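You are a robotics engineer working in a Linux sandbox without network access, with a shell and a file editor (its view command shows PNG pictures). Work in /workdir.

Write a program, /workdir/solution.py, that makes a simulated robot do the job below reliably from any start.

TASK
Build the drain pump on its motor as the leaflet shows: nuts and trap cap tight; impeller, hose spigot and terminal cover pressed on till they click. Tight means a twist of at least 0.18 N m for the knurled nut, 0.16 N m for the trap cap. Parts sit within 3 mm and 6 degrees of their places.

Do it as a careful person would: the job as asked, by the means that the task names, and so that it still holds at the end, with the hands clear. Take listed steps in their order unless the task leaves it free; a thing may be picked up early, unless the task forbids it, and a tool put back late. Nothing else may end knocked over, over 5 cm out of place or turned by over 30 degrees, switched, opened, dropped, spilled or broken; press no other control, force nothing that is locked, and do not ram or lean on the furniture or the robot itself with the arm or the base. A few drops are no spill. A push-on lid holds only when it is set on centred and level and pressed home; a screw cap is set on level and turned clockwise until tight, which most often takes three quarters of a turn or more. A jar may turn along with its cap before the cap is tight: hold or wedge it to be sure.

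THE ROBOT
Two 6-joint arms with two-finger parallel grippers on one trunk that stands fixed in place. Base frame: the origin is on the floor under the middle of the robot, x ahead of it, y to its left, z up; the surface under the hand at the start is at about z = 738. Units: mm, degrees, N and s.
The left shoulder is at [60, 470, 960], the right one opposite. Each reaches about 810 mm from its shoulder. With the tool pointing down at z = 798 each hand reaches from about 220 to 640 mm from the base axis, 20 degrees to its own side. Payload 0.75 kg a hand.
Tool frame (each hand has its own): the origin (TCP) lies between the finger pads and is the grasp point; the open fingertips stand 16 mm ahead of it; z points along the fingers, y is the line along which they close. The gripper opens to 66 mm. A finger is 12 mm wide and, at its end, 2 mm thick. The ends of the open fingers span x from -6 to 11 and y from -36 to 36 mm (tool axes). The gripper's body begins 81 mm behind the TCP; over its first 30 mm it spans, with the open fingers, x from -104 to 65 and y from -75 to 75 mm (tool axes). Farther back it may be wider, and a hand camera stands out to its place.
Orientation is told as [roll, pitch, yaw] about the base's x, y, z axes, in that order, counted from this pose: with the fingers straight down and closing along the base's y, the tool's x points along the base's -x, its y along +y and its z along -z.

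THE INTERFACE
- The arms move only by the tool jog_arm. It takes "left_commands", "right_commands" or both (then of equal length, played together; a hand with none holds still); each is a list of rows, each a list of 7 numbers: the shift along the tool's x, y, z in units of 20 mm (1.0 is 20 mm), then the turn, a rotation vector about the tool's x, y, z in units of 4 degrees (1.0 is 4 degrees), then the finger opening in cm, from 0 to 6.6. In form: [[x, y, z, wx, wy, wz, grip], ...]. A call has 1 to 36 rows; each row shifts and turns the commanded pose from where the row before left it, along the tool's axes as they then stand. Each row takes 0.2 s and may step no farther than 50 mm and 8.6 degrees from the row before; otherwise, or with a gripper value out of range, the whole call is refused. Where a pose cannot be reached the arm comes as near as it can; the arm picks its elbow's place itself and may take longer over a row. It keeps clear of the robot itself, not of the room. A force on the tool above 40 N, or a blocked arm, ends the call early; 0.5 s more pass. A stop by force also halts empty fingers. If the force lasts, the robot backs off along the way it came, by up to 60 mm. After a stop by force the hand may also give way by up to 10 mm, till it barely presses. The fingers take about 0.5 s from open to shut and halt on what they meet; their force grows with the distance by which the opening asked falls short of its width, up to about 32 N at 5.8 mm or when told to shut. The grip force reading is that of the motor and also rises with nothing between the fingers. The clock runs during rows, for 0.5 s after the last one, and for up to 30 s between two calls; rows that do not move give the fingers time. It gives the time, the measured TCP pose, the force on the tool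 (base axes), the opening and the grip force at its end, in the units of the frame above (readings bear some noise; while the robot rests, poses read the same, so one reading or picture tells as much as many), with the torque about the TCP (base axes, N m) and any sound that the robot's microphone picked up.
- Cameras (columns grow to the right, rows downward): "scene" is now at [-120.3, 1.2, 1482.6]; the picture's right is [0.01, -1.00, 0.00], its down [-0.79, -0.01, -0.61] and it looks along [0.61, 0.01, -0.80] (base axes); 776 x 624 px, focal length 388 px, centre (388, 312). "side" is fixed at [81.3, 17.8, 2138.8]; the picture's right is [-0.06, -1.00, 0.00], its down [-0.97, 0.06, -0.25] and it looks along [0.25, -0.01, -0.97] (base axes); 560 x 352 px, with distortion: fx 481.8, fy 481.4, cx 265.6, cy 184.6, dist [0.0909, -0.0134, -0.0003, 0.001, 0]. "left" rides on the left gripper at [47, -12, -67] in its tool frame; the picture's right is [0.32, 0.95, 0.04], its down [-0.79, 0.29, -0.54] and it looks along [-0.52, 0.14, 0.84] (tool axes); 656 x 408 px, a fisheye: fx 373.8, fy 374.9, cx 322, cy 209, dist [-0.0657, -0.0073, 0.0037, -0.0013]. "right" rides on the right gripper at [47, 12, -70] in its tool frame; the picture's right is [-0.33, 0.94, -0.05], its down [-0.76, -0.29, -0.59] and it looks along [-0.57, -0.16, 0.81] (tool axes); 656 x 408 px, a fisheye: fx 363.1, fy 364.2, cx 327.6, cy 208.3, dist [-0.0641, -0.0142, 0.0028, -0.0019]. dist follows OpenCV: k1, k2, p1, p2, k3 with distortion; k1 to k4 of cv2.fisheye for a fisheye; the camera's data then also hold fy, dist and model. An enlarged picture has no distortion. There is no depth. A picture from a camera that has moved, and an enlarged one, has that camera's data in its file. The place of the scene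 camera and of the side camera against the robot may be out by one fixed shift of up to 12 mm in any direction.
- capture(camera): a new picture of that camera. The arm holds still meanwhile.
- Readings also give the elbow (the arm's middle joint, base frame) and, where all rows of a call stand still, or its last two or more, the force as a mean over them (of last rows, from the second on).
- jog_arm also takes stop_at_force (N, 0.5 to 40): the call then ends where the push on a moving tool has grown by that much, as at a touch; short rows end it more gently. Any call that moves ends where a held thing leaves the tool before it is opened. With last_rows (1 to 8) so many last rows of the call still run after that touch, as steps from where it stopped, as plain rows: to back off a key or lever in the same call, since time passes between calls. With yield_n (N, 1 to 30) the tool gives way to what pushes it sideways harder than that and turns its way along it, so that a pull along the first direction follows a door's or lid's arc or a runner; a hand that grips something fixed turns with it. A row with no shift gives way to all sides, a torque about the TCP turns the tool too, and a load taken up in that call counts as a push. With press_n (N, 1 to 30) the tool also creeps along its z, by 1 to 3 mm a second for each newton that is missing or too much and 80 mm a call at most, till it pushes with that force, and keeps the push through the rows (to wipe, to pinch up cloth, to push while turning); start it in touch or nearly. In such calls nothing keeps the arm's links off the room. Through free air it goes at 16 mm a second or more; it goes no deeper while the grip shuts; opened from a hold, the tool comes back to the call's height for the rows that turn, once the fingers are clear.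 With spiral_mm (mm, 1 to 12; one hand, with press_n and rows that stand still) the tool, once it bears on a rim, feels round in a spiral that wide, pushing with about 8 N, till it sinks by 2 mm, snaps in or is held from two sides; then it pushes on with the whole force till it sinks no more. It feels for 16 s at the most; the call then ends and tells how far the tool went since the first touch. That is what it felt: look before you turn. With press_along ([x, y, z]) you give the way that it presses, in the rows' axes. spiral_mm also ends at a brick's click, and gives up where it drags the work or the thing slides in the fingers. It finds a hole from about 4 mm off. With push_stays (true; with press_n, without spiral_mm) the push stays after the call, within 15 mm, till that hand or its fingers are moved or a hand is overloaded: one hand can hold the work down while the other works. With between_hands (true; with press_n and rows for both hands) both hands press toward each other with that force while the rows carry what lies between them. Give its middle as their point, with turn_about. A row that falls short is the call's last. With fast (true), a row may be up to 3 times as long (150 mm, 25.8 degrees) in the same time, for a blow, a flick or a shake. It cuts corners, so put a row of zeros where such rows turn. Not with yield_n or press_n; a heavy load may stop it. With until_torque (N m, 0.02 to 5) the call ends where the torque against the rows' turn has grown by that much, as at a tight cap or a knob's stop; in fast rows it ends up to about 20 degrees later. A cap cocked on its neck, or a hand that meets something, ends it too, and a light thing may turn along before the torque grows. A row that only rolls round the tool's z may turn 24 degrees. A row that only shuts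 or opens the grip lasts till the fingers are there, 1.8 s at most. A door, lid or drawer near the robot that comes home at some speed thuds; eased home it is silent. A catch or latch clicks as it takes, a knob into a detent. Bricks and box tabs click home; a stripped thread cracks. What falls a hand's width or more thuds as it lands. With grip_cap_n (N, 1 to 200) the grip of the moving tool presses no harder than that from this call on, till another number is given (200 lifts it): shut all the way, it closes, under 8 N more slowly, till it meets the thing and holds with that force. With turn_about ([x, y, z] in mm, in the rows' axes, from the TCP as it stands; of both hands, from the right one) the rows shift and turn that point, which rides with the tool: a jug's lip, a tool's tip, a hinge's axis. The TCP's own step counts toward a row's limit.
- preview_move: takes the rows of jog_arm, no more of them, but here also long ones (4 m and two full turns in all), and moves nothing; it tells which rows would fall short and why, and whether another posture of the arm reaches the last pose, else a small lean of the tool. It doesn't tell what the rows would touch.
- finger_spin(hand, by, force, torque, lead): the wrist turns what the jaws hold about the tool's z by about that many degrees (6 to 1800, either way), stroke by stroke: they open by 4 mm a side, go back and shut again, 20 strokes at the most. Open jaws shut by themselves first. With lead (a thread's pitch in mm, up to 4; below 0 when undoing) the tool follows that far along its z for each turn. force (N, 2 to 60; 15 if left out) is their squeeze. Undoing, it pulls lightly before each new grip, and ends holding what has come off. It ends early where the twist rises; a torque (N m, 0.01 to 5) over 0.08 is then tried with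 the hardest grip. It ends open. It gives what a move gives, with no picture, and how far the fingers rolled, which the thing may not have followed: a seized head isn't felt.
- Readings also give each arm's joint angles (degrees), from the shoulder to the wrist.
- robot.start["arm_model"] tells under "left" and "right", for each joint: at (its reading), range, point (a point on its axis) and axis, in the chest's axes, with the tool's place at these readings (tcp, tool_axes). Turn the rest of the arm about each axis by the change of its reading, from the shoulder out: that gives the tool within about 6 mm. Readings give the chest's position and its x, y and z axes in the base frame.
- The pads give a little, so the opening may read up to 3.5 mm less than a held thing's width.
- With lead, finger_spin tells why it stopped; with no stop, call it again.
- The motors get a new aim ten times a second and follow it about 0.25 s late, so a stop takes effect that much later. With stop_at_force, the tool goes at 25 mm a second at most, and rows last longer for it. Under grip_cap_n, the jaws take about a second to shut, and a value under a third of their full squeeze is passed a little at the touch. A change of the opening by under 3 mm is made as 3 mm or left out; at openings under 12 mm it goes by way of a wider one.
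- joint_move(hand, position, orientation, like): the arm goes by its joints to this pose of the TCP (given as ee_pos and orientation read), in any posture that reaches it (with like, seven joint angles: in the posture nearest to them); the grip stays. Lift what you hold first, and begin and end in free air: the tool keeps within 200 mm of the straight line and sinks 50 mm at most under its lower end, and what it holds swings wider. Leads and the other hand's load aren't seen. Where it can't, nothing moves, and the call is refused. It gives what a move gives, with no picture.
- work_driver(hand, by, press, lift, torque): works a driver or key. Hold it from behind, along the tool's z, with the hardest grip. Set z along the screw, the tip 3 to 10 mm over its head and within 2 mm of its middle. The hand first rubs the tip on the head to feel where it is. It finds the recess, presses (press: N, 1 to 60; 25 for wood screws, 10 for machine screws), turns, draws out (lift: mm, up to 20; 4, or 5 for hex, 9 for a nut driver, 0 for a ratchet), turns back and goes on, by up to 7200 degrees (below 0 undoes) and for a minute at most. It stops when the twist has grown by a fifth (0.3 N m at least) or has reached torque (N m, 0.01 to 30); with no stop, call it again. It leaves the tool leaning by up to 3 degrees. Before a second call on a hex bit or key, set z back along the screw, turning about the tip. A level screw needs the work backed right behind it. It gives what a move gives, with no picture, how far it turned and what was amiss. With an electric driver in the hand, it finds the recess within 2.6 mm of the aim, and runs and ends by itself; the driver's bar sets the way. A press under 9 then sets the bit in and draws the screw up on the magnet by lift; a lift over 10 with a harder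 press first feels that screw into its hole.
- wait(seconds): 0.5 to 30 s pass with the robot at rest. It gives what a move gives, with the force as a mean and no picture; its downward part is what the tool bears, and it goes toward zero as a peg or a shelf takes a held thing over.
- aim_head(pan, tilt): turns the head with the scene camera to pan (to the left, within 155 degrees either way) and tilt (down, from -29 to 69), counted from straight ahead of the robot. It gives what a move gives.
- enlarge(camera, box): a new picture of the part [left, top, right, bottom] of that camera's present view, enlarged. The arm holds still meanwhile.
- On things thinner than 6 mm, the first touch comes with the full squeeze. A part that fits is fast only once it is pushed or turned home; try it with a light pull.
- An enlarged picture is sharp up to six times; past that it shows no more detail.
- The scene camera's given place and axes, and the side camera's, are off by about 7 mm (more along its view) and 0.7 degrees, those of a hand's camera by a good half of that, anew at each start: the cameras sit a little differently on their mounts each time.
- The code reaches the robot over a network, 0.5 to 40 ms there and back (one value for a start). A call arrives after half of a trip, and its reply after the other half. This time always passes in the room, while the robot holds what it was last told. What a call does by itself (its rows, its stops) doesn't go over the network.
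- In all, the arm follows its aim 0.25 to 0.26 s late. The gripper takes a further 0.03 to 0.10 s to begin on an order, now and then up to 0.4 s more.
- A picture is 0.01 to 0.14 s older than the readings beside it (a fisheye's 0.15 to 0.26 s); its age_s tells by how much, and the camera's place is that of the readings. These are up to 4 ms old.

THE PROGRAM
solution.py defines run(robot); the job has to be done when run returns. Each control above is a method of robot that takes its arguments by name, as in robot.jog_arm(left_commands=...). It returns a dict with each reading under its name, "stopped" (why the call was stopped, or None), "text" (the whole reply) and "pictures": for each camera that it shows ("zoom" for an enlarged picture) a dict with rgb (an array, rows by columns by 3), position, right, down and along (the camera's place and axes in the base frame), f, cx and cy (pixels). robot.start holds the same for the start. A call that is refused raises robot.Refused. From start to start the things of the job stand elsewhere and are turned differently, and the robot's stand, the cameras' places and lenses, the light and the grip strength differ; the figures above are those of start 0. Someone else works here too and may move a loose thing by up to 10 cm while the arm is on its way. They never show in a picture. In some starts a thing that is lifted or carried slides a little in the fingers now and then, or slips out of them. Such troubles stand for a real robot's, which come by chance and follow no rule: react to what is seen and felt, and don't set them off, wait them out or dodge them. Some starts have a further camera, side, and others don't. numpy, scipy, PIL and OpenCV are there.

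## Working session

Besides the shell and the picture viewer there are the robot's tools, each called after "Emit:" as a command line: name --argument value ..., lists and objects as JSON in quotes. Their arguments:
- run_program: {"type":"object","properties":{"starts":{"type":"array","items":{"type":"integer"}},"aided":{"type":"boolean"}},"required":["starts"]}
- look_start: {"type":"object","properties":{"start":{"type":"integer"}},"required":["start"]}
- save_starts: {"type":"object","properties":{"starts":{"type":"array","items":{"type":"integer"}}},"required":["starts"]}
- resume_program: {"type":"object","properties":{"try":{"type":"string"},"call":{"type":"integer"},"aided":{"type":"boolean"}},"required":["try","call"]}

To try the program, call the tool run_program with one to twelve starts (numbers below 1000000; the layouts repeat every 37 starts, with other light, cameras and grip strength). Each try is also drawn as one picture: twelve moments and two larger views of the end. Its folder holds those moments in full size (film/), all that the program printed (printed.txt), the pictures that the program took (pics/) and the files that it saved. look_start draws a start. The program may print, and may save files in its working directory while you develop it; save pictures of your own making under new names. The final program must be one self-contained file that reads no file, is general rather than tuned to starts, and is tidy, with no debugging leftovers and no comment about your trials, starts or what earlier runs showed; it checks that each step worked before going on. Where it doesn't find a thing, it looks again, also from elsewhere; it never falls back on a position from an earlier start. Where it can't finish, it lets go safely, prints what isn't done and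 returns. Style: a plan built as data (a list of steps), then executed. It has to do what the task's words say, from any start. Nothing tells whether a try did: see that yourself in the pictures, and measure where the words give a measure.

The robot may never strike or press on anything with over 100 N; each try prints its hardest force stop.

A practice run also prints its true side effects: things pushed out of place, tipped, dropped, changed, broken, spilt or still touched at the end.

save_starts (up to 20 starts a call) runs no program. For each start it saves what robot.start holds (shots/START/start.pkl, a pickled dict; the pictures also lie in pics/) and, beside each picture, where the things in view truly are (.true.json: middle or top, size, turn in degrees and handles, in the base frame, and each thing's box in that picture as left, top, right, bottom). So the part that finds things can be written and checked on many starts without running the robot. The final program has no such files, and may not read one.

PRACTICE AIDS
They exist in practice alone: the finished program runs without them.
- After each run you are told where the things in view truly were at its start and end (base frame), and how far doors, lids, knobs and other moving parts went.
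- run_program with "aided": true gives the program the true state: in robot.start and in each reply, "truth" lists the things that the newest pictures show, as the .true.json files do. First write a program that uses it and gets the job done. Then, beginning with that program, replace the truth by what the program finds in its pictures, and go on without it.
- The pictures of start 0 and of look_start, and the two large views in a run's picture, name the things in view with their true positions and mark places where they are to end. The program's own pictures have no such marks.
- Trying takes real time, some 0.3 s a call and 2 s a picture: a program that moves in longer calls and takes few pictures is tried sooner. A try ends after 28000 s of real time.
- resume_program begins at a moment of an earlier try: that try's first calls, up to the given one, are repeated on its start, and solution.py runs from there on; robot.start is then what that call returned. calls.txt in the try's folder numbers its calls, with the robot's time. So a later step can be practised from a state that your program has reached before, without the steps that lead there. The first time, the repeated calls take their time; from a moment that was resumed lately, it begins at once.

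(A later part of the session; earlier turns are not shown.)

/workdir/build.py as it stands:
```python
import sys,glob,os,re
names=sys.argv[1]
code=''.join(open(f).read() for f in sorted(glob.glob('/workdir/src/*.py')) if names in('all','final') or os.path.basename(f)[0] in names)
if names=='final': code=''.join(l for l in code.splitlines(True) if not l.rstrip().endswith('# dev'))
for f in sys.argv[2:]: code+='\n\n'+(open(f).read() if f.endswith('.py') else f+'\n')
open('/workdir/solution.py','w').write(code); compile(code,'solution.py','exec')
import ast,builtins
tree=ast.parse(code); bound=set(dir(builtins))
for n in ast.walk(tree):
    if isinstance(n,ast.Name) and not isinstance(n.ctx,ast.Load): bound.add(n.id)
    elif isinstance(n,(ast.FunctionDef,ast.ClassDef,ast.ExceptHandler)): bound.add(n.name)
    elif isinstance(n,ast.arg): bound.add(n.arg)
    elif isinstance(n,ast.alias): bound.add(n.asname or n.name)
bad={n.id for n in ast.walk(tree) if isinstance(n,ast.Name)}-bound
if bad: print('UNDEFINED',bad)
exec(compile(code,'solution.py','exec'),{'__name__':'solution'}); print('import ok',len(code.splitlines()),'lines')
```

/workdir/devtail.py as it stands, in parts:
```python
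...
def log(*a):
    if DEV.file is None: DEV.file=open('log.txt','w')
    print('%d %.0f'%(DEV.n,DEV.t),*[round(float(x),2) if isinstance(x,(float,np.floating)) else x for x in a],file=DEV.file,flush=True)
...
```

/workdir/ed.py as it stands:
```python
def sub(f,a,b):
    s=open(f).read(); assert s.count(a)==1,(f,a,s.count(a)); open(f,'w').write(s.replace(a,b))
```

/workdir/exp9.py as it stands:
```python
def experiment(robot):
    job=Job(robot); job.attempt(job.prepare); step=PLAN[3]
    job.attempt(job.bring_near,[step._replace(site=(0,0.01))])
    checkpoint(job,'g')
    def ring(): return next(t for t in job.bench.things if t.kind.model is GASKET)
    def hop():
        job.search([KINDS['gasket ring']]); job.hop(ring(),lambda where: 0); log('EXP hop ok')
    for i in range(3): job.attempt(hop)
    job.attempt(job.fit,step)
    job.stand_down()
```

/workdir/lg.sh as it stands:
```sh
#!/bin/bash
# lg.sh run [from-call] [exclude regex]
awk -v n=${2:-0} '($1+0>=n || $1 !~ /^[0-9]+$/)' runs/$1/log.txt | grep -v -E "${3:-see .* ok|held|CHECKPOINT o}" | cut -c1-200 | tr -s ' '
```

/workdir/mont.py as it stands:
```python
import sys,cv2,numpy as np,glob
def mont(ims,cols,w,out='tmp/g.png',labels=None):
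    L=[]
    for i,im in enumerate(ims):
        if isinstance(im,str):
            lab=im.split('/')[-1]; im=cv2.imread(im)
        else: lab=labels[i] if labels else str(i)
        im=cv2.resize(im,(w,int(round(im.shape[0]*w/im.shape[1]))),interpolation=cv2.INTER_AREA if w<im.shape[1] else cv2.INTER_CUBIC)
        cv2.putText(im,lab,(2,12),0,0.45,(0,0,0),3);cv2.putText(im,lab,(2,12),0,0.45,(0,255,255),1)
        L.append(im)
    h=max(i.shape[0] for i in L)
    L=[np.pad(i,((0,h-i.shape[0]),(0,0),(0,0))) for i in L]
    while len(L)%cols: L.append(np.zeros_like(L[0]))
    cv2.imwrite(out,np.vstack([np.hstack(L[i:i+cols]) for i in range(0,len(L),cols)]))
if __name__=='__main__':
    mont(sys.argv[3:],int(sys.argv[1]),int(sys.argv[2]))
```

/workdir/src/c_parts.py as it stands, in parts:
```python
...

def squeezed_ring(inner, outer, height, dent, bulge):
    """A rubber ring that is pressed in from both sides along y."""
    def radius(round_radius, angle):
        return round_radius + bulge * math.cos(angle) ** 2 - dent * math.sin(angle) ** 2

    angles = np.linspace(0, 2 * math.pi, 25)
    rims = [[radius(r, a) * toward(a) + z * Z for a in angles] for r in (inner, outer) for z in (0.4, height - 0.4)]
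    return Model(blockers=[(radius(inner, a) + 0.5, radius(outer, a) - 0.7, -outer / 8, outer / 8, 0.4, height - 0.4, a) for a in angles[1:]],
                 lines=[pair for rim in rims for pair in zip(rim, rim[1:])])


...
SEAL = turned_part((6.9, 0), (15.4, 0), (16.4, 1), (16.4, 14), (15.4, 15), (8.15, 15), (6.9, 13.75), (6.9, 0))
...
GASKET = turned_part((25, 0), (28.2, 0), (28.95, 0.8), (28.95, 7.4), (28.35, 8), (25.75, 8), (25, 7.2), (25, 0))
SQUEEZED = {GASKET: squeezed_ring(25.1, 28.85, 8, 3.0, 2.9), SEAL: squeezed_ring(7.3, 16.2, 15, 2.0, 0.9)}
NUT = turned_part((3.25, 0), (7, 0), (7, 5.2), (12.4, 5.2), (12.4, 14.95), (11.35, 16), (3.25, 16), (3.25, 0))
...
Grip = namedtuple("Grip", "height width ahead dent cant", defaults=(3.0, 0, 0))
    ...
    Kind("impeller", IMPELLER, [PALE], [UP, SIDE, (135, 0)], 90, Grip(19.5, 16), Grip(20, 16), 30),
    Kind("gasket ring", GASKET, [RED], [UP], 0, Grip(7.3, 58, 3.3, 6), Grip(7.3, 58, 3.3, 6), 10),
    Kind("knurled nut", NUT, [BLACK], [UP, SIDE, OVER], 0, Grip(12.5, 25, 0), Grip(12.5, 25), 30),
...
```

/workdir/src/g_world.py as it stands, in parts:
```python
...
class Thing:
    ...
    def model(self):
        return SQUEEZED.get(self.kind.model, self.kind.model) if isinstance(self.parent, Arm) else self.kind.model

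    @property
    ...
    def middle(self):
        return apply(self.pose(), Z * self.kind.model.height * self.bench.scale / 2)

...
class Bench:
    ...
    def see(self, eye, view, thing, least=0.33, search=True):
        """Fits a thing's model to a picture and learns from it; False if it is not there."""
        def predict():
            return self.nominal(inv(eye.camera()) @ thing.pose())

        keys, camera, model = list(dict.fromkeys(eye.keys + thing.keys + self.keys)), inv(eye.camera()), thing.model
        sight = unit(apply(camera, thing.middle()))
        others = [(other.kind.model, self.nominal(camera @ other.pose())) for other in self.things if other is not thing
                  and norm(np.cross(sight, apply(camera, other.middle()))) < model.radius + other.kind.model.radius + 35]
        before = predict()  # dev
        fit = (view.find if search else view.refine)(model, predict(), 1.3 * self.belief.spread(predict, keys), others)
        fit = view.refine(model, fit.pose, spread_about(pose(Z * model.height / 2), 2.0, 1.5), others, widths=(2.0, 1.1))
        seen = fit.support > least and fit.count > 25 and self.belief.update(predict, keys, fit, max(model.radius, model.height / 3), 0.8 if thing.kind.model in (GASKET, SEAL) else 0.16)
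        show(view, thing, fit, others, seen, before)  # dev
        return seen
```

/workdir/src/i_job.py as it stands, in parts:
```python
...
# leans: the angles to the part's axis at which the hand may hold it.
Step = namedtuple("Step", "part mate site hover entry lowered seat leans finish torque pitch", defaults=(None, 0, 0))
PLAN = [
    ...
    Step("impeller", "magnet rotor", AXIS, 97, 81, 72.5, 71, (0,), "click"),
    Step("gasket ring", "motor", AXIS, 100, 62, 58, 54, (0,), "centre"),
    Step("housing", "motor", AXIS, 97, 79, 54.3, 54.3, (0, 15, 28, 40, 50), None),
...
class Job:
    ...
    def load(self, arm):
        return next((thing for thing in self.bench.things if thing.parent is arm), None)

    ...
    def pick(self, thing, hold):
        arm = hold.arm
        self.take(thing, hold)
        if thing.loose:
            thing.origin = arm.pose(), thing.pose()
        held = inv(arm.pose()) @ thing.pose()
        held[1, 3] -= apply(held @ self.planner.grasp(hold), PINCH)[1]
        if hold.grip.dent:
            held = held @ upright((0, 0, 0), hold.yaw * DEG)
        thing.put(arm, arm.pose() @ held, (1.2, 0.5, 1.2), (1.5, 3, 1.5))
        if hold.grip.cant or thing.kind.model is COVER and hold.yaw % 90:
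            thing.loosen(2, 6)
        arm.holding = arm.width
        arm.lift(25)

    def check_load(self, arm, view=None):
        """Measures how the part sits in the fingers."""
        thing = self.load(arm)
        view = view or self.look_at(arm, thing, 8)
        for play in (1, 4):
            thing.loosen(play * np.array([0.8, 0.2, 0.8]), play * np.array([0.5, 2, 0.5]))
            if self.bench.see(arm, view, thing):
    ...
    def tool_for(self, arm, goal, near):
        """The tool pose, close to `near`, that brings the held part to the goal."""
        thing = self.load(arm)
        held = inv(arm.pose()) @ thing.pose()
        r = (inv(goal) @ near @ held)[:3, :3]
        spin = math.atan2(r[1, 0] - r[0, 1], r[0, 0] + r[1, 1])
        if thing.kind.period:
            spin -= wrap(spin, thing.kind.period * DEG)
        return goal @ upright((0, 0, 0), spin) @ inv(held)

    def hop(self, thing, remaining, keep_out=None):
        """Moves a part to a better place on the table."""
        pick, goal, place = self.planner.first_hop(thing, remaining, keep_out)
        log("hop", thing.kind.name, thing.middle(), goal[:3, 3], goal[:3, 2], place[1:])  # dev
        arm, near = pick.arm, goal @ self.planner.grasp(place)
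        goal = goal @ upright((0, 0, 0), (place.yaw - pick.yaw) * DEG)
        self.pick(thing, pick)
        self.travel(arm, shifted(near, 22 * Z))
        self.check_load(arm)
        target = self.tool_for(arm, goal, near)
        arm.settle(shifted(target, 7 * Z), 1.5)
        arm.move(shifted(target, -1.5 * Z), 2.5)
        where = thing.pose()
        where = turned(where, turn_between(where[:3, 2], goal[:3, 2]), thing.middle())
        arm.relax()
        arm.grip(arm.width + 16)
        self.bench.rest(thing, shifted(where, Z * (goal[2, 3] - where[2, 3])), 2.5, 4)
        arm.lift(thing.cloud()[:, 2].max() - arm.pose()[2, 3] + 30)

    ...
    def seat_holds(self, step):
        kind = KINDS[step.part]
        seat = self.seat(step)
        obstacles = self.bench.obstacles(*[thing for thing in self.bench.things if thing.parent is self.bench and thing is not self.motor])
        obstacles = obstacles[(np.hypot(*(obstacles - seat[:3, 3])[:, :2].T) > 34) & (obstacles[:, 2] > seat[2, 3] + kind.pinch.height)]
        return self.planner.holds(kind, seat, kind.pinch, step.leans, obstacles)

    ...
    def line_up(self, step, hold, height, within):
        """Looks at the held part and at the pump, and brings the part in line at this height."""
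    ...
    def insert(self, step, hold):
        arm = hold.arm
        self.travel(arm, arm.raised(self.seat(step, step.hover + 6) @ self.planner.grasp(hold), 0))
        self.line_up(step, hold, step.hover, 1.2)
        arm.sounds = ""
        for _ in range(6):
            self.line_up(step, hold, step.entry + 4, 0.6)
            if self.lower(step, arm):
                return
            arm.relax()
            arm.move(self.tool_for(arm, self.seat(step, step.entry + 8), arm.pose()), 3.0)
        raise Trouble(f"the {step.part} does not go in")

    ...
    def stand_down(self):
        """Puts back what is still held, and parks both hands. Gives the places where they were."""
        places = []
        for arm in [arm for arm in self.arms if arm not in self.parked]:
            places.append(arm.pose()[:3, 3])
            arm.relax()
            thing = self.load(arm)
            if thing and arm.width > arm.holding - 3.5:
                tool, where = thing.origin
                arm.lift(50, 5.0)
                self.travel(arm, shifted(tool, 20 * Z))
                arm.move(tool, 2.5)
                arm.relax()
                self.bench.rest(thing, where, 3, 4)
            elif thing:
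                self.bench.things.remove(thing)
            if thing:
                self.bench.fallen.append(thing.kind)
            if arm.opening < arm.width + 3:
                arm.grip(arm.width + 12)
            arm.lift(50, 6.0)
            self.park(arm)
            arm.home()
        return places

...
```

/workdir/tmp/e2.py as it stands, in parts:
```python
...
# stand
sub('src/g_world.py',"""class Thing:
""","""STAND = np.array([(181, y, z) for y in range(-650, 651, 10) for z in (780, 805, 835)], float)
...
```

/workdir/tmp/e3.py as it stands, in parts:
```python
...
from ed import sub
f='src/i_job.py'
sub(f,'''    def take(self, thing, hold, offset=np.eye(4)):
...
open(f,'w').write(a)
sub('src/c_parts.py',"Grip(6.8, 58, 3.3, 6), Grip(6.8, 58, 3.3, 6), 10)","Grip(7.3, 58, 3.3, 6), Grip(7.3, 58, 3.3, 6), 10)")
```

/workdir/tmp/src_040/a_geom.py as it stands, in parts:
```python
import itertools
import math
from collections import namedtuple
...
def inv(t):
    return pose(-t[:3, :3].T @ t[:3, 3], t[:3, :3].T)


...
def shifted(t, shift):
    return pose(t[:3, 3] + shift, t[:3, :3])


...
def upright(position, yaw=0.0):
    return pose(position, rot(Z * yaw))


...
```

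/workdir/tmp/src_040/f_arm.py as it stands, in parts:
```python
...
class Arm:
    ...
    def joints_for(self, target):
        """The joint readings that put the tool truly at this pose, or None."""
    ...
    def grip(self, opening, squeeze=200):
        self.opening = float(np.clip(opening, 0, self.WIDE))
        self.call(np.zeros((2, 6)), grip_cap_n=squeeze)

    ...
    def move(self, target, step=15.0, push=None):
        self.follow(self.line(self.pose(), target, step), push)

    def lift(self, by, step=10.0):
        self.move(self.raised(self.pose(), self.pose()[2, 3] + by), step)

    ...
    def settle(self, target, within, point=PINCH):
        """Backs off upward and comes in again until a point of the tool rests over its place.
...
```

```bash
cd /workdir && ./lg.sh 048_start17 40 "see .* (motor|magnet|shaft|housing|knurled|check|coin|trap|hose|terminal|rotor|impeller).* ok" | cut -c1-140 | head -16; sed -n '52,66p' runs/048_start17/calls.txt | tr '\n' ';'; ls runs/048_start17/v runs/048_start17/pics | tr '\n' ' '; python mont.py 3 500 runs/048_start2/v/015.jpg runs/048_start17/v/015.jpg runs/048_start17/v/017.jpg runs/048_start3/v/018.jpg runs/048_start3/v/019.jpg runs/048_start3/v/025.jpg
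```

```text
52 81 CHECKPOINT g call 52
52 81 hop gasket ring [334.68 463.8 751.07] [390. 456. 746.96] [0. 0. 1.] (0, 30, Grip(height=7.3, width=58, ahead=3.3, dent=6, cant=0))
52 81 take gasket ring left 0 30 (7.3, 58, 3.3, 6, 0)
58 96 see 14 gasket ring ok 0.7 1324 [-2. -3. 0.7 0.8 -1. -0.4] range -1.49 Bench 129
59 98 settle 1 [ 0.01 0.33 -0.41] [-0.09 -0.03 0. 0.07 0.02 -0.09]
60 100 at [-0.43 0.32 0.4 ]
60 100 settle 0 [ 0.21 0.5 -0.4 ] [-0.09 -0.03 0. 0.07 0.02 -0.09]
62 101 down [-0.53 0.51 0.41 -0. -0.08 -0.23]
63 103 width 52.4 59.61 0.0
67 107 see 15 gasket ring NO 0.02 830 [ 1.6 0. 1.4 0.2 2.2 -1.6] range -0.46 Arm 96
67 107 see 15 gasket ring NO 0.03 853 [ 1.4 0.1 -1.7 -0.2 -2. -1.2] range 2.27 Arm 96
67 107 TROUBLE the gasket ring is not in the hand as it was
68 107 MOVED gasket ring [337.0, 461.0, 753.0] tilt None by 55.51
86 125 see 16 gasket ring NO 0.13 178 [ 7.5 -1.8 -0.4 0. 0.7 -0.2] range 0.31 Bench 940
125 182 Traceback (most recent call last):
 File "solution.py", line 1893, in experiment
52 81.5 s enlarge;53 90.1 s jog_arm;54 91.6 s jog_arm;55 94.4 s jog_arm;56 95.3 s jog_arm;57 96.3 s wait;58 96.3 s enlarge;59 98.1 s jog_arm;60 99.5 s jog_arm;61 100.4 s jog_arm;62 101.3 s jog_arm;63 103.2 s jog_arm;64 104.3 s jog_arm;65 106.0 s jog_arm;66 107.0 s wait;runs/048_start17/pics: 000_left.json 000_left.png 000_right.json 000_right.png 000_scene.json 000_scene.png 000_side.json 000_side.png 006_scene.json 006_scene.png 007_zoom.json 007_zoom.png 008_zoom.json 008_zoom.png 009_zoom.json 009_zoom.png 010_zoom.json 010_zoom.png 011_zoom.json 011_zoom.png 012_zoom.json 012_zoom.png 016_zoom.json 016_zoom.png 018_zoom.json 018_zoom.png 022_zoom.json 022_zoom.png 026_zoom.json 026_zoom.png 030_zoom.json 030_zoom.png 034_zoom.json 034_zoom.png 037_zoom.json 037_zoom.png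 042_zoom.json 042_zoom.png 045_zoom.json 045_zoom.png 048_zoom.json 048_zoom.png 052_zoom.json 052_zoom.png 056_zoom.json 056_zoom.png 060_zoom.json 060_zoom.png 063_zoom.json 063_zoom.png 071_zoom.json 071_zoom.png 082_zoom.json 082_zoom.png 083_scene.json 083_scene.png 097_scene.json 097_scene.png 098_zoom.json 098_zoom.png 099_zoom.json 099_zoom.png 100_zoom.json 100_zoom.png 101_zoom.json 101_zoom.png 102_zoom.json 102_zoom.png 103_zoom.json 103_zoom.png 107_zoom.json 107_zoom.png 112_zoom.json 112_zoom.png 118_zoom.json 118_zoom.png 123_zoom.json 123_zoom.png 129_zoom.json 129_zoom.png 133_zoom.json 133_zoom.png 138_zoom.json 138_zoom.png 143_zoom.json 143_zoom.png 148_zoom.json 148_zoom.png  runs/048_start17/v: 001.jpg 002.jpg 003.jpg 004.jpg 005.jpg 006.jpg 007.jpg 008.jpg 009.jpg 010.jpg 011.jpg 012.jpg 013.jpg 014.jpg 015.jpg 016.jpg 017.jpg 018.jpg 019.jpg 020.jpg 021.jpg 022.jpg 023.jpg 
```

View /workdir/tmp/g.png

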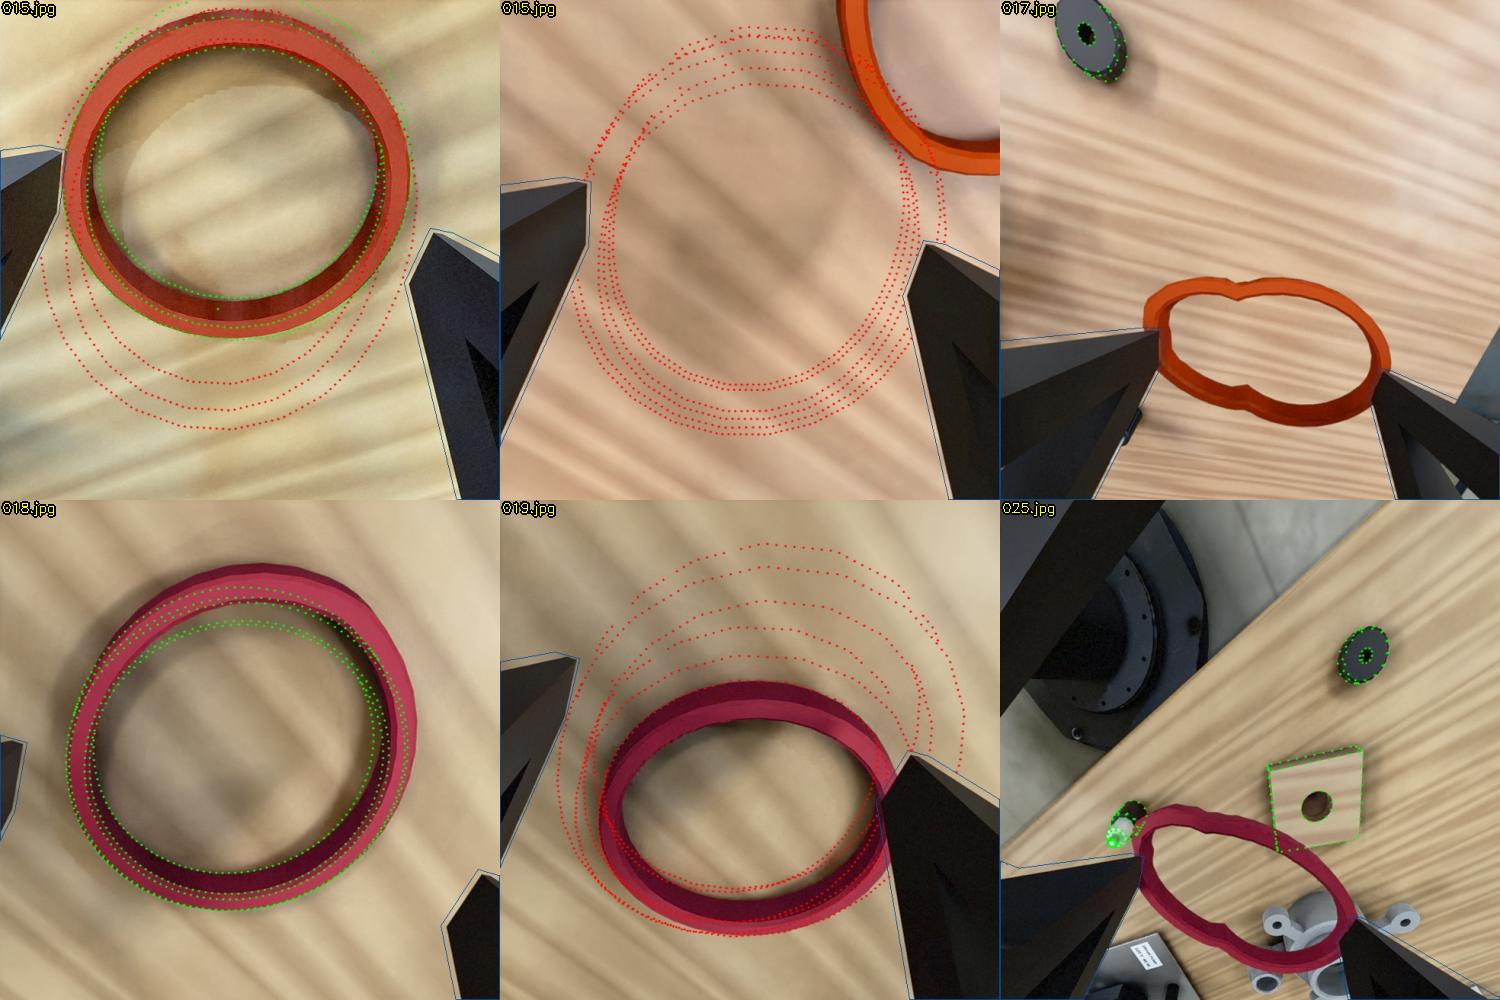

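```bash
cd /workdir && cat > tmp/e4.py <<'E'
import sys; sys.path.insert(0,'/workdir')
from ed import sub
f='src/c_parts.py'
sub('src/a_geom.py',"import itertools\n","import functools\nimport itertools\n")
sub(f,'''def squeezed_ring(inner, outer, height, dent, bulge):
    """A rubber ring that is pressed in from both sides along y."""
    def radius(round_radius, angle):
        return round_radius + bulge * math.cos(angle) ** 2 - dent * math.sin(angle) ** 2
''','''@functools.lru_cache(maxsize=None)
def squeezed_ring(inner, outer, height, bulge, dent):
    """A rubber ring that is pressed in from both sides along y, and stands out along x by a share of that."""
    def radius(round_radius, angle):
        return round_radius + dent * (bulge * math.cos(angle) ** 2 - math.sin(angle) ** 2)
''')
sub(f,"SQUEEZED = {GASKET: squeezed_ring(25.1, 28.85, 8, 3.0, 2.9), SEAL: squeezed_ring(7.3, 16.2, 15, 2.0, 0.9)}","RUBBER = {GASKET: (25.1, 28.85, 8, 0.87), SEAL: (7.3, 16.2, 15, 0.45)}")
sub(f,"Grip(7.3, 58, 3.3, 6), Grip(7.3, 58, 3.3, 6), 10)","Grip(7.3, 58, 3.3, 13), Grip(7.3, 58, 3.3, 13), 10)")
sub('src/g_world.py','''        return SQUEEZED.get(self.kind.model, self.kind.model) if isinstance(self.parent, Arm) else self.kind.model
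''','''        if self.kind.model in RUBBER and isinstance(self.parent, Arm):
            return squeezed_ring(*RUBBER[self.kind.model], round(self.kind.pinch.width - 0.3 - self.parent.width / self.bench.scale) / 2)
        return self.kind.model
''')
sub('src/g_world.py',"thing.kind.model in (GASKET, SEAL)","thing.kind.model in RUBBER")
f='src/i_job.py'
sub(f,"seat leans finish torque pitch\", defaults=(None, 0, 0))","seat leans finish torque pitch yaws\", defaults=(None, 0, 0, None))")
sub(f,"""58, 54, (0,), "centre")""","""58, 54, (0,), "centre", yaws=(0, 180))""")
sub(f,"kind.pinch, step.leans, obstacles)","kind.pinch, step.leans, obstacles, step.yaws)")
sub(f,"""        arm.holding = arm.width
        arm.lift(25)
""","""        arm.holding = arm.width
        arm.lift(25, 4.0)

    def ease(self, arm, thing):
        \"\"\"Lets the gasket go nearly round again. In the air a slight dent is enough to hold it.\"\"\"
        if thing.kind.model is GASKET:
            self.check_load(arm)  # dev
            arm.grip(thing.kind.pinch.width * self.bench.scale - 7.5, thing.kind.squeeze)
""")
sub(f,"""        return goal @ upright((0, 0, 0), spin) @ inv(held)
""","""        tool = goal @ upright((0, 0, 0), spin) @ inv(held)
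        return tool if arm.joints_for(shifted(tool, 15 * Z)) is not None else shifted(near, (goal - near @ held)[:3, 3])
""")
sub(f,"""        self.check_load(arm)
        target = self.tool_for(arm, goal, near)
        arm.settle(shifted(target, 7 * Z), 1.5)
        arm.move(shifted(target, -1.5 * Z), 2.5)
""","""        self.ease(arm, thing)
        self.check_load(arm)
        target = self.tool_for(arm, goal, near)
        arm.settle(shifted(target, 7 * Z), 1.5)
        arm.move(shifted(target, (3 if thing.kind.model is GASKET else -1.5) * Z), 2.5)
""")
sub(f,"""        self.line_up(step, hold, step.hover, 1.2)
""","""        self.ease(arm, self.load(arm))
        self.line_up(step, hold, step.hover, 1.2)
""")
sub(f,"""                arm.move(tool, 2.5)
""","""                # Rubber cannot be felt in the fingers, so they keep above a ring that may have stayed behind.
                arm.move(shifted(tool, 10 * Z * (thing.kind.model in RUBBER)), 2.5)
""")
sub('exp9.py',"job.hop(ring(),lambda where: 0)","p=ring().middle(); job.hop(ring(),lambda where: 0,np.array([p]))")
sub('exp9.py',"range(3): job.attempt","range(5): job.attempt")
E
python tmp/e4.py; cat > gl.sh <<'E'
r=$1; shift
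for s in $*; do echo "== $s"; n=$(grep "CHECKPOINT g" runs/${r}_start$s/log.txt | cut -d' ' -f1); ./lg.sh ${r}_start$s $n "see .* (motor|magnet|shaft|housing|knurled|check|coin|trap|hose|terminal|rotor|impeller).* ok|CHECKPOINT|settle|hop |  at |Bench [2-9]..|Thing|^ " | cut -d' ' -f3- | sed -e 's/gasket ring//; s/(7.3.*//; s/\] range.*//; s/ok \([0-9.]*\) .*/\1/; s/\(\.[0-9]\)[0-9]\([] ]\)/\1\2/g; s/-5[67]\.[0-9]* *\]/]/; s/tilt None.*//'| cut -c1-100 | tr '\n' ';' | sed 's/;take/\ntake/g' | tr -s ' '| head -12; echo; done
E
chmod +x gl.sh; python build.py all devtail.py exp9.py "run=guarded(spied(experiment))"
```

```text
import ok 1912 lines
```

Emit:
run_program --starts '[2,3,17,12]' --aided true

```text
start 2: the program ran to its end; ended at 200 s after 127 calls; force stops 0; side effects: none; picture: runs/049_start2/film.png
truly, at the start (base frame, mm): pump motor middle [366.0, -43.0, 806.0], turned 87.0 degrees; magnet rotor middle [317.0, 391.0, 778.0], turned 15.0 degrees; shaft seal middle [345.0, -280.0, 752.0]; gasket ring middle [475.0, 308.0, 747.0]; pump housing middle [489.0, 125.0, 785.0], turned 82.0 degrees; check valve middle [366.0, 96.0, 758.0], turned -90.0 degrees; coin strainer middle [572.0, -119.0, 765.0], turned -45.0 degrees; impeller middle [342.0, -441.0, 755.0], turned 41.0 degrees; knurled nut middle [451.0, 443.0, 752.0], turned 34.0 degrees; knurled nut middle [403.0, 191.0, 752.0], turned 102.0 degrees; knurled nut middle [231.0, -289.0, 752.0], turned -34.0 degrees; hose spigot middle [244.0, -339.0, 761.0], turned -176.0 degrees; trap cap middle [558.0, -414.0, 759.0], turned 13.0 degrees; terminal cover middle [417.0, -258.0, 754.0], turned 31.0 degrees; rotor block middle [331.0, 216.0, 754.0], turned -129.0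 degrees
truly, at the end (base frame, mm): pump motor middle [366.0, -43.0, 806.0], turned 87.0 degrees; magnet rotor middle [317.0, 391.0, 778.0], turned 15.0 degrees; shaft seal middle [345.0, -280.0, 752.0]; gasket ring middle [467.0, 302.0, 768.0]; pump housing middle [489.0, 125.0, 785.0], turned 82.0 degrees; check valve middle [366.0, 96.0, 758.0], turned -90.0 degrees; coin strainer middle [572.0, -119.0, 765.0], turned -45.0 degrees; impeller middle [342.0, -441.0, 755.0], turned 41.0 degrees; knurled nut middle [451.0, 443.0, 752.0], turned 34.0 degrees; knurled nut middle [403.0, 191.0, 752.0], turned 102.0 degrees; knurled nut middle [231.0, -289.0, 752.0], turned -34.0 degrees; hose spigot middle [244.0, -339.0, 761.0], turned -176.0 degrees; trap cap middle [558.0, -414.0, 759.0], turned 13.0 degrees; terminal cover middle [417.0, -258.0, 754.0], turned 31.0 degrees; rubber mount middle [690.0, -520.0, 757.0], turned -56.0 degrees; mount bin middle [708.0, -529.0, 766.0], turned -116.0 degrees
Trouble: the gasket ring is not in the hand as it was.
EXC StopIteration()

start 3: the program ran to its end; ended at 250 s after 183 calls; force stops 0; side effects: dp gasket is still touched; picture: runs/049_start3/film.png
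truly, at the start (base frame, mm): pump motor middle [430.0, -120.0, 794.0], turned -15.0 degrees; magnet rotor middle [274.0, 63.0, 767.0], turned -72.0 degrees; shaft seal middle [341.0, -390.0, 741.0]; gasket ring middle [542.0, 294.0, 737.0]; pump housing middle [477.0, 124.0, 774.0], turned -124.0 degrees; check valve middle [267.0, -251.0, 747.0], turned 22.0 degrees; coin strainer middle [545.0, -430.0, 755.0], turned 48.0 degrees; impeller middle [625.0, -284.0, 745.0], turned 90.0 degrees; knurled nut middle [290.0, 251.0, 742.0], turned -4.0 degrees; knurled nut middle [402.0, 394.0, 742.0], turned 14.0 degrees; knurled nut middle [261.0, -416.0, 742.0], turned -173.0 degrees; hose spigot middle [395.0, -429.0, 751.0], turned 76.0 degrees; trap cap middle [489.0, -327.0, 749.0], turned -98.0 degrees; terminal cover middle [333.0, -325.0, 744.0], turned -19.0 degrees; rotor block middle [353.0, 186.0, 744.0], turned -115.0 degrees; leaflet middle [728.0, 9.0, 874.0], turned -95.0 degrees
truly, at the end (base frame, mm): pump motor middle [430.0, -120.0, 794.0], turned -15.0 degrees; magnet rotor middle [274.0, 63.0, 767.0], turned -72.0 degrees; shaft seal middle [341.0, -390.0, 741.0]; gasket ring middle [505.0, 383.0, 758.0]; pump housing middle [477.0, 124.0, 774.0], turned -124.0 degrees; check valve middle [267.0, -251.0, 747.0], turned 22.0 degrees; coin strainer middle [545.0, -430.0, 755.0], turned 48.0 degrees; impeller middle [625.0, -284.0, 745.0], turned 90.0 degrees; knurled nut middle [290.0, 251.0, 742.0], turned -4.0 degrees; knurled nut middle [402.0, 394.0, 742.0], turned 14.0 degrees; knurled nut middle [261.0, -416.0, 742.0], turned -173.0 degrees; hose spigot middle [395.0, -429.0, 751.0], turned 76.0 degrees; trap cap middle [489.0, -327.0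, 749.0], turned -98.0 degrees; terminal cover middle [333.0, -325.0, 744.0], turned -19.0 degrees; rotor block middle [353.0, 186.0, 744.0], turned -115.0 degrees; grease can middle [844.0, 418.0, 817.0], turned -80.0 degrees
Trouble: the gasket ring is not in the hand as it was.
Trouble: the gasket ring is not in the hand as it was.
Trouble: the gasket ring is not in the hand as it was.
Trouble: the gasket ring is not in the hand as it was.
EXC Trouble('too many attempts have failed')

start 17: the program ran to its end; ended at 328 s after 227 calls; force stops 0; side effects: dp gasket is still touched; picture: runs/049_start17/film.png
truly, at the start (base frame, mm): pump motor middle [297.0, 35.0, 808.0], turned 173.0 degrees; magnet rotor middle [524.0, 354.0, 782.0], turned 84.0 degrees; shaft seal middle [433.0, -96.0, 757.0]; gasket ring middle [337.0, 461.0, 753.0]; pump housing middle [409.0, 236.0, 788.0], turned -98.0 degrees; check valve middle [440.0, -11.0, 763.0], turned -73.0 degrees; coin strainer middle [252.0, -145.0, 770.0], turned 173.0 degrees; impeller middle [424.0, -330.0, 761.0], turned -103.0 degrees; knurled nut middle [307.0, 361.0, 758.0], turned -4.0 degrees; knurled nut middle [246.0, 462.0, 758.0], turned 44.0 degrees; knurled nut middle [231.0, -268.0, 758.0], turned 77.0 degrees; hose spigot middle [439.0, -212.0, 766.0], turned -125.0 degrees; trap cap middle [537.0, -256.0, 764.0], turned 62.0 degrees; terminal cover middle [559.0, -148.0, 760.0], turned -122.0 degrees; rotor block middle [285.0, 219.0, 780.0], turned 94.0 degrees
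truly, at the end (base frame, mm): pump motor middle [297.0, 35.0, 808.0], turned 173.0 degrees; magnet rotor middle [524.0, 354.0, 782.0], turned 84.0 degrees; shaft seal middle [433.0, -96.0, 757.0]; gasket ring middle [528.0, 485.0, 775.0]; pump housing middle [409.0, 236.0, 788.0], turned -98.0 degrees; check valve middle [440.0, -11.0, 763.0], turned -73.0 degrees; coin strainer middle [252.0, -145.0, 770.0], turned 173.0 degrees; impeller middle [424.0, -330.0, 761.0], turned -103.0 degrees; knurled nut middle [307.0, 361.0, 758.0], turned -4.0 degrees; knurled nut middle [246.0, 462.0, 758.0], turned 44.0 degrees; knurled nut middle [231.0, -268.0, 758.0], turned 77.0 degrees; hose spigot middle [439.0, -212.0, 766.0], turned -125.0 degrees; trap cap middle [537.0, -256.0, 764.0], turned 62.0 degrees; terminal cover middle [559.0, -148.0, 760.0], turned -122.0 degrees; grease can middle [734.0, 470.0, 825.0], turned -72.0 degrees; rotor block middle [285.0, 219.0, 780.0], turned 94.0 degrees
Trouble: the gasket ring is not in the hand as it was.
Trouble: the gasket ring is not in the hand as it was.
Trouble: the gasket ring is not in the hand as it was.
Trouble: the gasket ring is not in the hand as it was.
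EXC Trouble('too many attempts have failed')

start 12: the program ran to its end; ended at 288 s after 216 calls; force stops 0; side effects: none; picture: runs/049_start12/film.png
truly, at the start (base frame, mm): pump motor middle [407.0, -17.0, 795.0], turned 127.0 degrees; magnet rotor middle [546.0, 69.0, 772.0], turned 76.0 degrees; shaft seal middle [423.0, -199.0, 749.0]; gasket ring middle [296.0, 398.0, 746.0]; pump housing middle [520.0, 243.0, 777.0], turned 50.0 degrees; check valve middle [326.0, 292.0, 754.0], turned -4.0 degrees; coin strainer middle [550.0, 2.0, 761.0], turned -90.0 degrees; impeller middle [653.0, -216.0, 752.0], turned -101.0 degrees; knurled nut middle [543.0, -212.0, 749.0], turned 8.0 degrees; knurled nut middle [595.0, -83.0, 749.0], turned -80.0 degrees; knurled nut middle [485.0, 364.0, 749.0], turned -160.0 degrees; hose spigot middle [453.0, -306.0, 757.0], turned -78.0 degrees; trap cap middle [400.0, -381.0, 755.0], turned 140.0 degrees; terminal cover middle [538.0, -290.0, 751.0], turned 134.0 degrees; rotor block middle [375.0, 182.0, 751.0], turned -29.0 degrees; leaflet middle [756.0, 58.0, 873.0], turned -84.0 degrees
truly, at the end (base frame, mm): pump motor middle [359.0, -67.0, 795.0], turned 111.0 degrees; magnet rotor middle [546.0, 69.0, 772.0], turned 76.0 degrees; shaft seal middle [423.0, -199.0, 749.0]; gasket ring middle [383.0, 399.0, 746.0]; pump housing middle [520.0, 243.0, 777.0], turned 50.0 degrees; check valve middle [326.0, 292.0, 754.0], turned -4.0 degrees; coin strainer middle [550.0, 2.0, 761.0], turned -90.0 degrees; impeller middle [653.0, -216.0, 752.0], turned -101.0 degrees; knurled nut middle [543.0, -212.0, 749.0], turned 8.0 degrees; knurled nut middle [595.0, -83.0, 749.0],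 turned -80.0 degrees; knurled nut middle [485.0, 364.0, 749.0], turned -160.0 degrees; hose spigot middle [453.0, -306.0, 757.0], turned -78.0 degrees; trap cap middle [400.0, -381.0, 755.0], turned 140.0 degrees; terminal cover middle [538.0, -290.0, 751.0], turned 134.0 degrees
Trouble: the seat of the gasket ring is out of reach.
Trouble: the seat of the gasket ring is out of reach.
Trouble: the seat of the gasket ring is out of reach.
Trouble: the seat of the gasket ring is out of reach.
EXC Trouble('too many attempts have failed')
```

```bash
cd /workdir && ./gl.sh 049 2 3 17 12
```

```text
== 2
take left 0 315 ;see 14 0.68;down [ 1.4 -0.4 1.6 0.0 0.0 0.0];width 50.0 62.6 0.5;see 15 NO 0.1 802 [-1.9 1.1 -1.9 5.3 12.4 0.3;see 15 NO 0.2 800 [ 0.2 1.1 1.9 12. 20. 4. ;TROUBLE the is not in the hand as it was;Traceback (most recent call last):;StopIteration;;
== 3
take left 0 15 ;see 14 0.67;down [-0.5 0.6 0.6 -0.0 0.0 0.1];width 48.7 61.5 0.1;see 15 NO 0.3 820 [ 1.8 0.2 -3.7 1.6 1.8 -4.1;see 15 NO 0.3 824 [ 1.9 0.2 -3.9 1.7 1.5 -4.5;TROUBLE the is not in the hand as it was
take left 0 15 ;see 18 0.67;down [ 0.0 0.7 0.8 -0.2 0.4 0.0];width 47.7 61.5 0.1;see 19 NO 0.2 788 [ 2.1 -0. -2.6 -0.4 4.1 -5. ;see 19 NO 0.2 808 [ 2.3 0.6 -4.2 1.8 2. -6.8;TROUBLE the is not in the hand as it was
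take left 0 15 ;see 22 0.62;down [ 0.6 0.2 1.3 -0.2 0.2 0. ];width 48.3 61.5 0.1;see 23 NO 0.2 798 [ 1. 0.1 -3.4 -0.3 1.7 -4.3;see 23 NO 0.3 796 [ 1.2 0.2 -4.2 0. 0.5 -5.5;TROUBLE the is not in the hand as it was
take left 0 15 ;see 26 0.55;down [ 0.2 0.1 1.1 -0.1 0.2 -0.0];width 48.3 61.5 0.1;see 27 NO 0.3 790 [-0.5 -0.2 -0.5 -2.1 4. -3. ;see 27 NO 0.2 817 [ 1.4 0.5 -4.5 1.2 0.4 -4.4;TROUBLE the is not in the hand as it was;Traceback (most recent call last):;many attempts have failed;;
== 17
take left 0 30 ;see 14 0.7;down [ 0.4 0.8 0.0 0.0 -0.2 0.1];width 44.9 59.6 0.7;see 15 NO 0.1 769 [-0.6 -0.4 -3.7 -1.3 3.3 1.7;see 15 NO 0.2 765 [ 3.5 -1.7 -12. -2.2 0.9 1.9;TROUBLE the is not in the hand as it was;! jog_arm {'heard': 'thud'};found 1.6 [455.0 397.6 751.8] 0.0
take left 0 330 ;see 22 0.63;down [ 0.4 -0.7 0.3 0.1 0.1 0.0];width 46.0 59.4 0.1;see 23 NO 0.2 836 [ 1.5 -0.1 -3.1 0.8 -1.6 -4.1;see 23 NO 0.2 836 [ 1.5 -0.1 -3.1 0.9 -1.7 -4.2;TROUBLE the is not in the hand as it was;! jog_arm {'heard': 'thud'};found 1.5 [398.4 439.9 751.8] 0.0
take left 0 15 ;see 29 0.43;down [ 0.3 -0.3 0.6 -0.2 0.1 -0.1];width 45.1 59.4 0.2;see 30 NO 0.0 800 [ 0.1 -0. 0.1 -0.2 -0.1 0.1;see 30 NO 0.0 727 [ 3.1 -1. 3.2 0.5 28.5 0.9;TROUBLE the is not in the hand as it was;MOVED [437.0, 489.0, 753.0] ;see 31 0.87;found 1.8 [431.5 491.6 752.0] 0.0
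take left 0 345 ;see 33 0.56;down [ 0.0 0.5 0.3 -0.1 -0.0 -0.3];width 46.2 59.4 0.5;see 34 NO 0.2 807 [ 0.6 0.2 1.3 0.1 2.5 -2.3;see 34 NO 0.2 808 [ 0.5 0.1 1.8 -1. 3.5 -1.4;TROUBLE the is not in the hand as it was;Traceback (most recent call last):;many attempts have failed;;
== 12
take left 0 0 ;see 14 0.69;down [-0.3 -0.4 0.1 0.0 0.0 0.0];width 40.5 53.8 0.3;see 15 0.4;held [ 3.6 -0. 17.4] [ 0.3 2.3 ];see 16 0.39;held [ 3.8 -0.0 17.1 ] [ -1.4 1.2 ]
take left 0 0 ;see 17 0.67;down [ 0.5 -0.1 0.2 -0.0 0.1 -0.2];width 38.9 53.7 0.7;see 18 0.38;held [ 2.3 -0.0 17.7] [ 0.4 2.6 ];see 19 0.48;held [ 2.4 0.0 17.5] [ -0.1 1.7 ]
take left 0 0 ;see 20 0.62;down [ 2.1 -0.0 1.0 -0.1 0.2 -0.1];width 39.1 53.8 0.3;see 21 0.39;held [ 1.1 -0.0 17.5] [ 0.8 3.5 ];see 22 0.46;held [ 1.2 0.0 17.5 ] [ -0.0 2.0 ]
take left 0 0 ;see 23 0.69;down [ 0.1 0.6 1.1 -0.0 0.1 -0.2];width 39.9 53.7 0.0;see 24 0.35;held [ 3.7 -0.0 17.2] [ 0.5 2.0 ];see 25 0.53;held [ 3.9 0.0 17.2] [ 0.1 1.1 ]
take left 0 15 ;see 26 0.63;down [ 0.3 0.2 1.6 -0. 0.1 0.2];width 39.7 53.8 0.1;see 27 0.38;held [ 2.5 -0.0 16.9] [ 1.5 2.4 ];see 28 0.51;held [ 2.6 0. 16.9] [ 0.1 1.3 ]
take motor right 0 195 (69, 13.8, 3.0, 0, 0);width 12.4 12.8 32.7;pulled [-59.4 -61.5 -1.6] [-55.9 -59.4 -0.3] [10.5, 13.2, -4.5] 12.6 111.6 126.73;see 30 0.87;motor [349.3 -75.2 740.1] 109.91;TROUBLE the seat of the is out of reach;see 31 0.87;TROUBLE the seat of the is out of reach;see 32 0.87;TROUBLE the seat of the is out of reach;see 33 0.87;TROUBLE the seat of the is out of reach;Traceback (most recent call last):;many attempts have failed;;
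```

```bash
cd /workdir && python mont.py 3 500 runs/049_start2/v/015.jpg runs/049_start3/v/015.jpg runs/049_start17/v/015.jpg runs/049_start17/v/023.jpg runs/049_start17/v/029.jpg runs/049_start2/v/017.jpg
```

```text
(no output)
```

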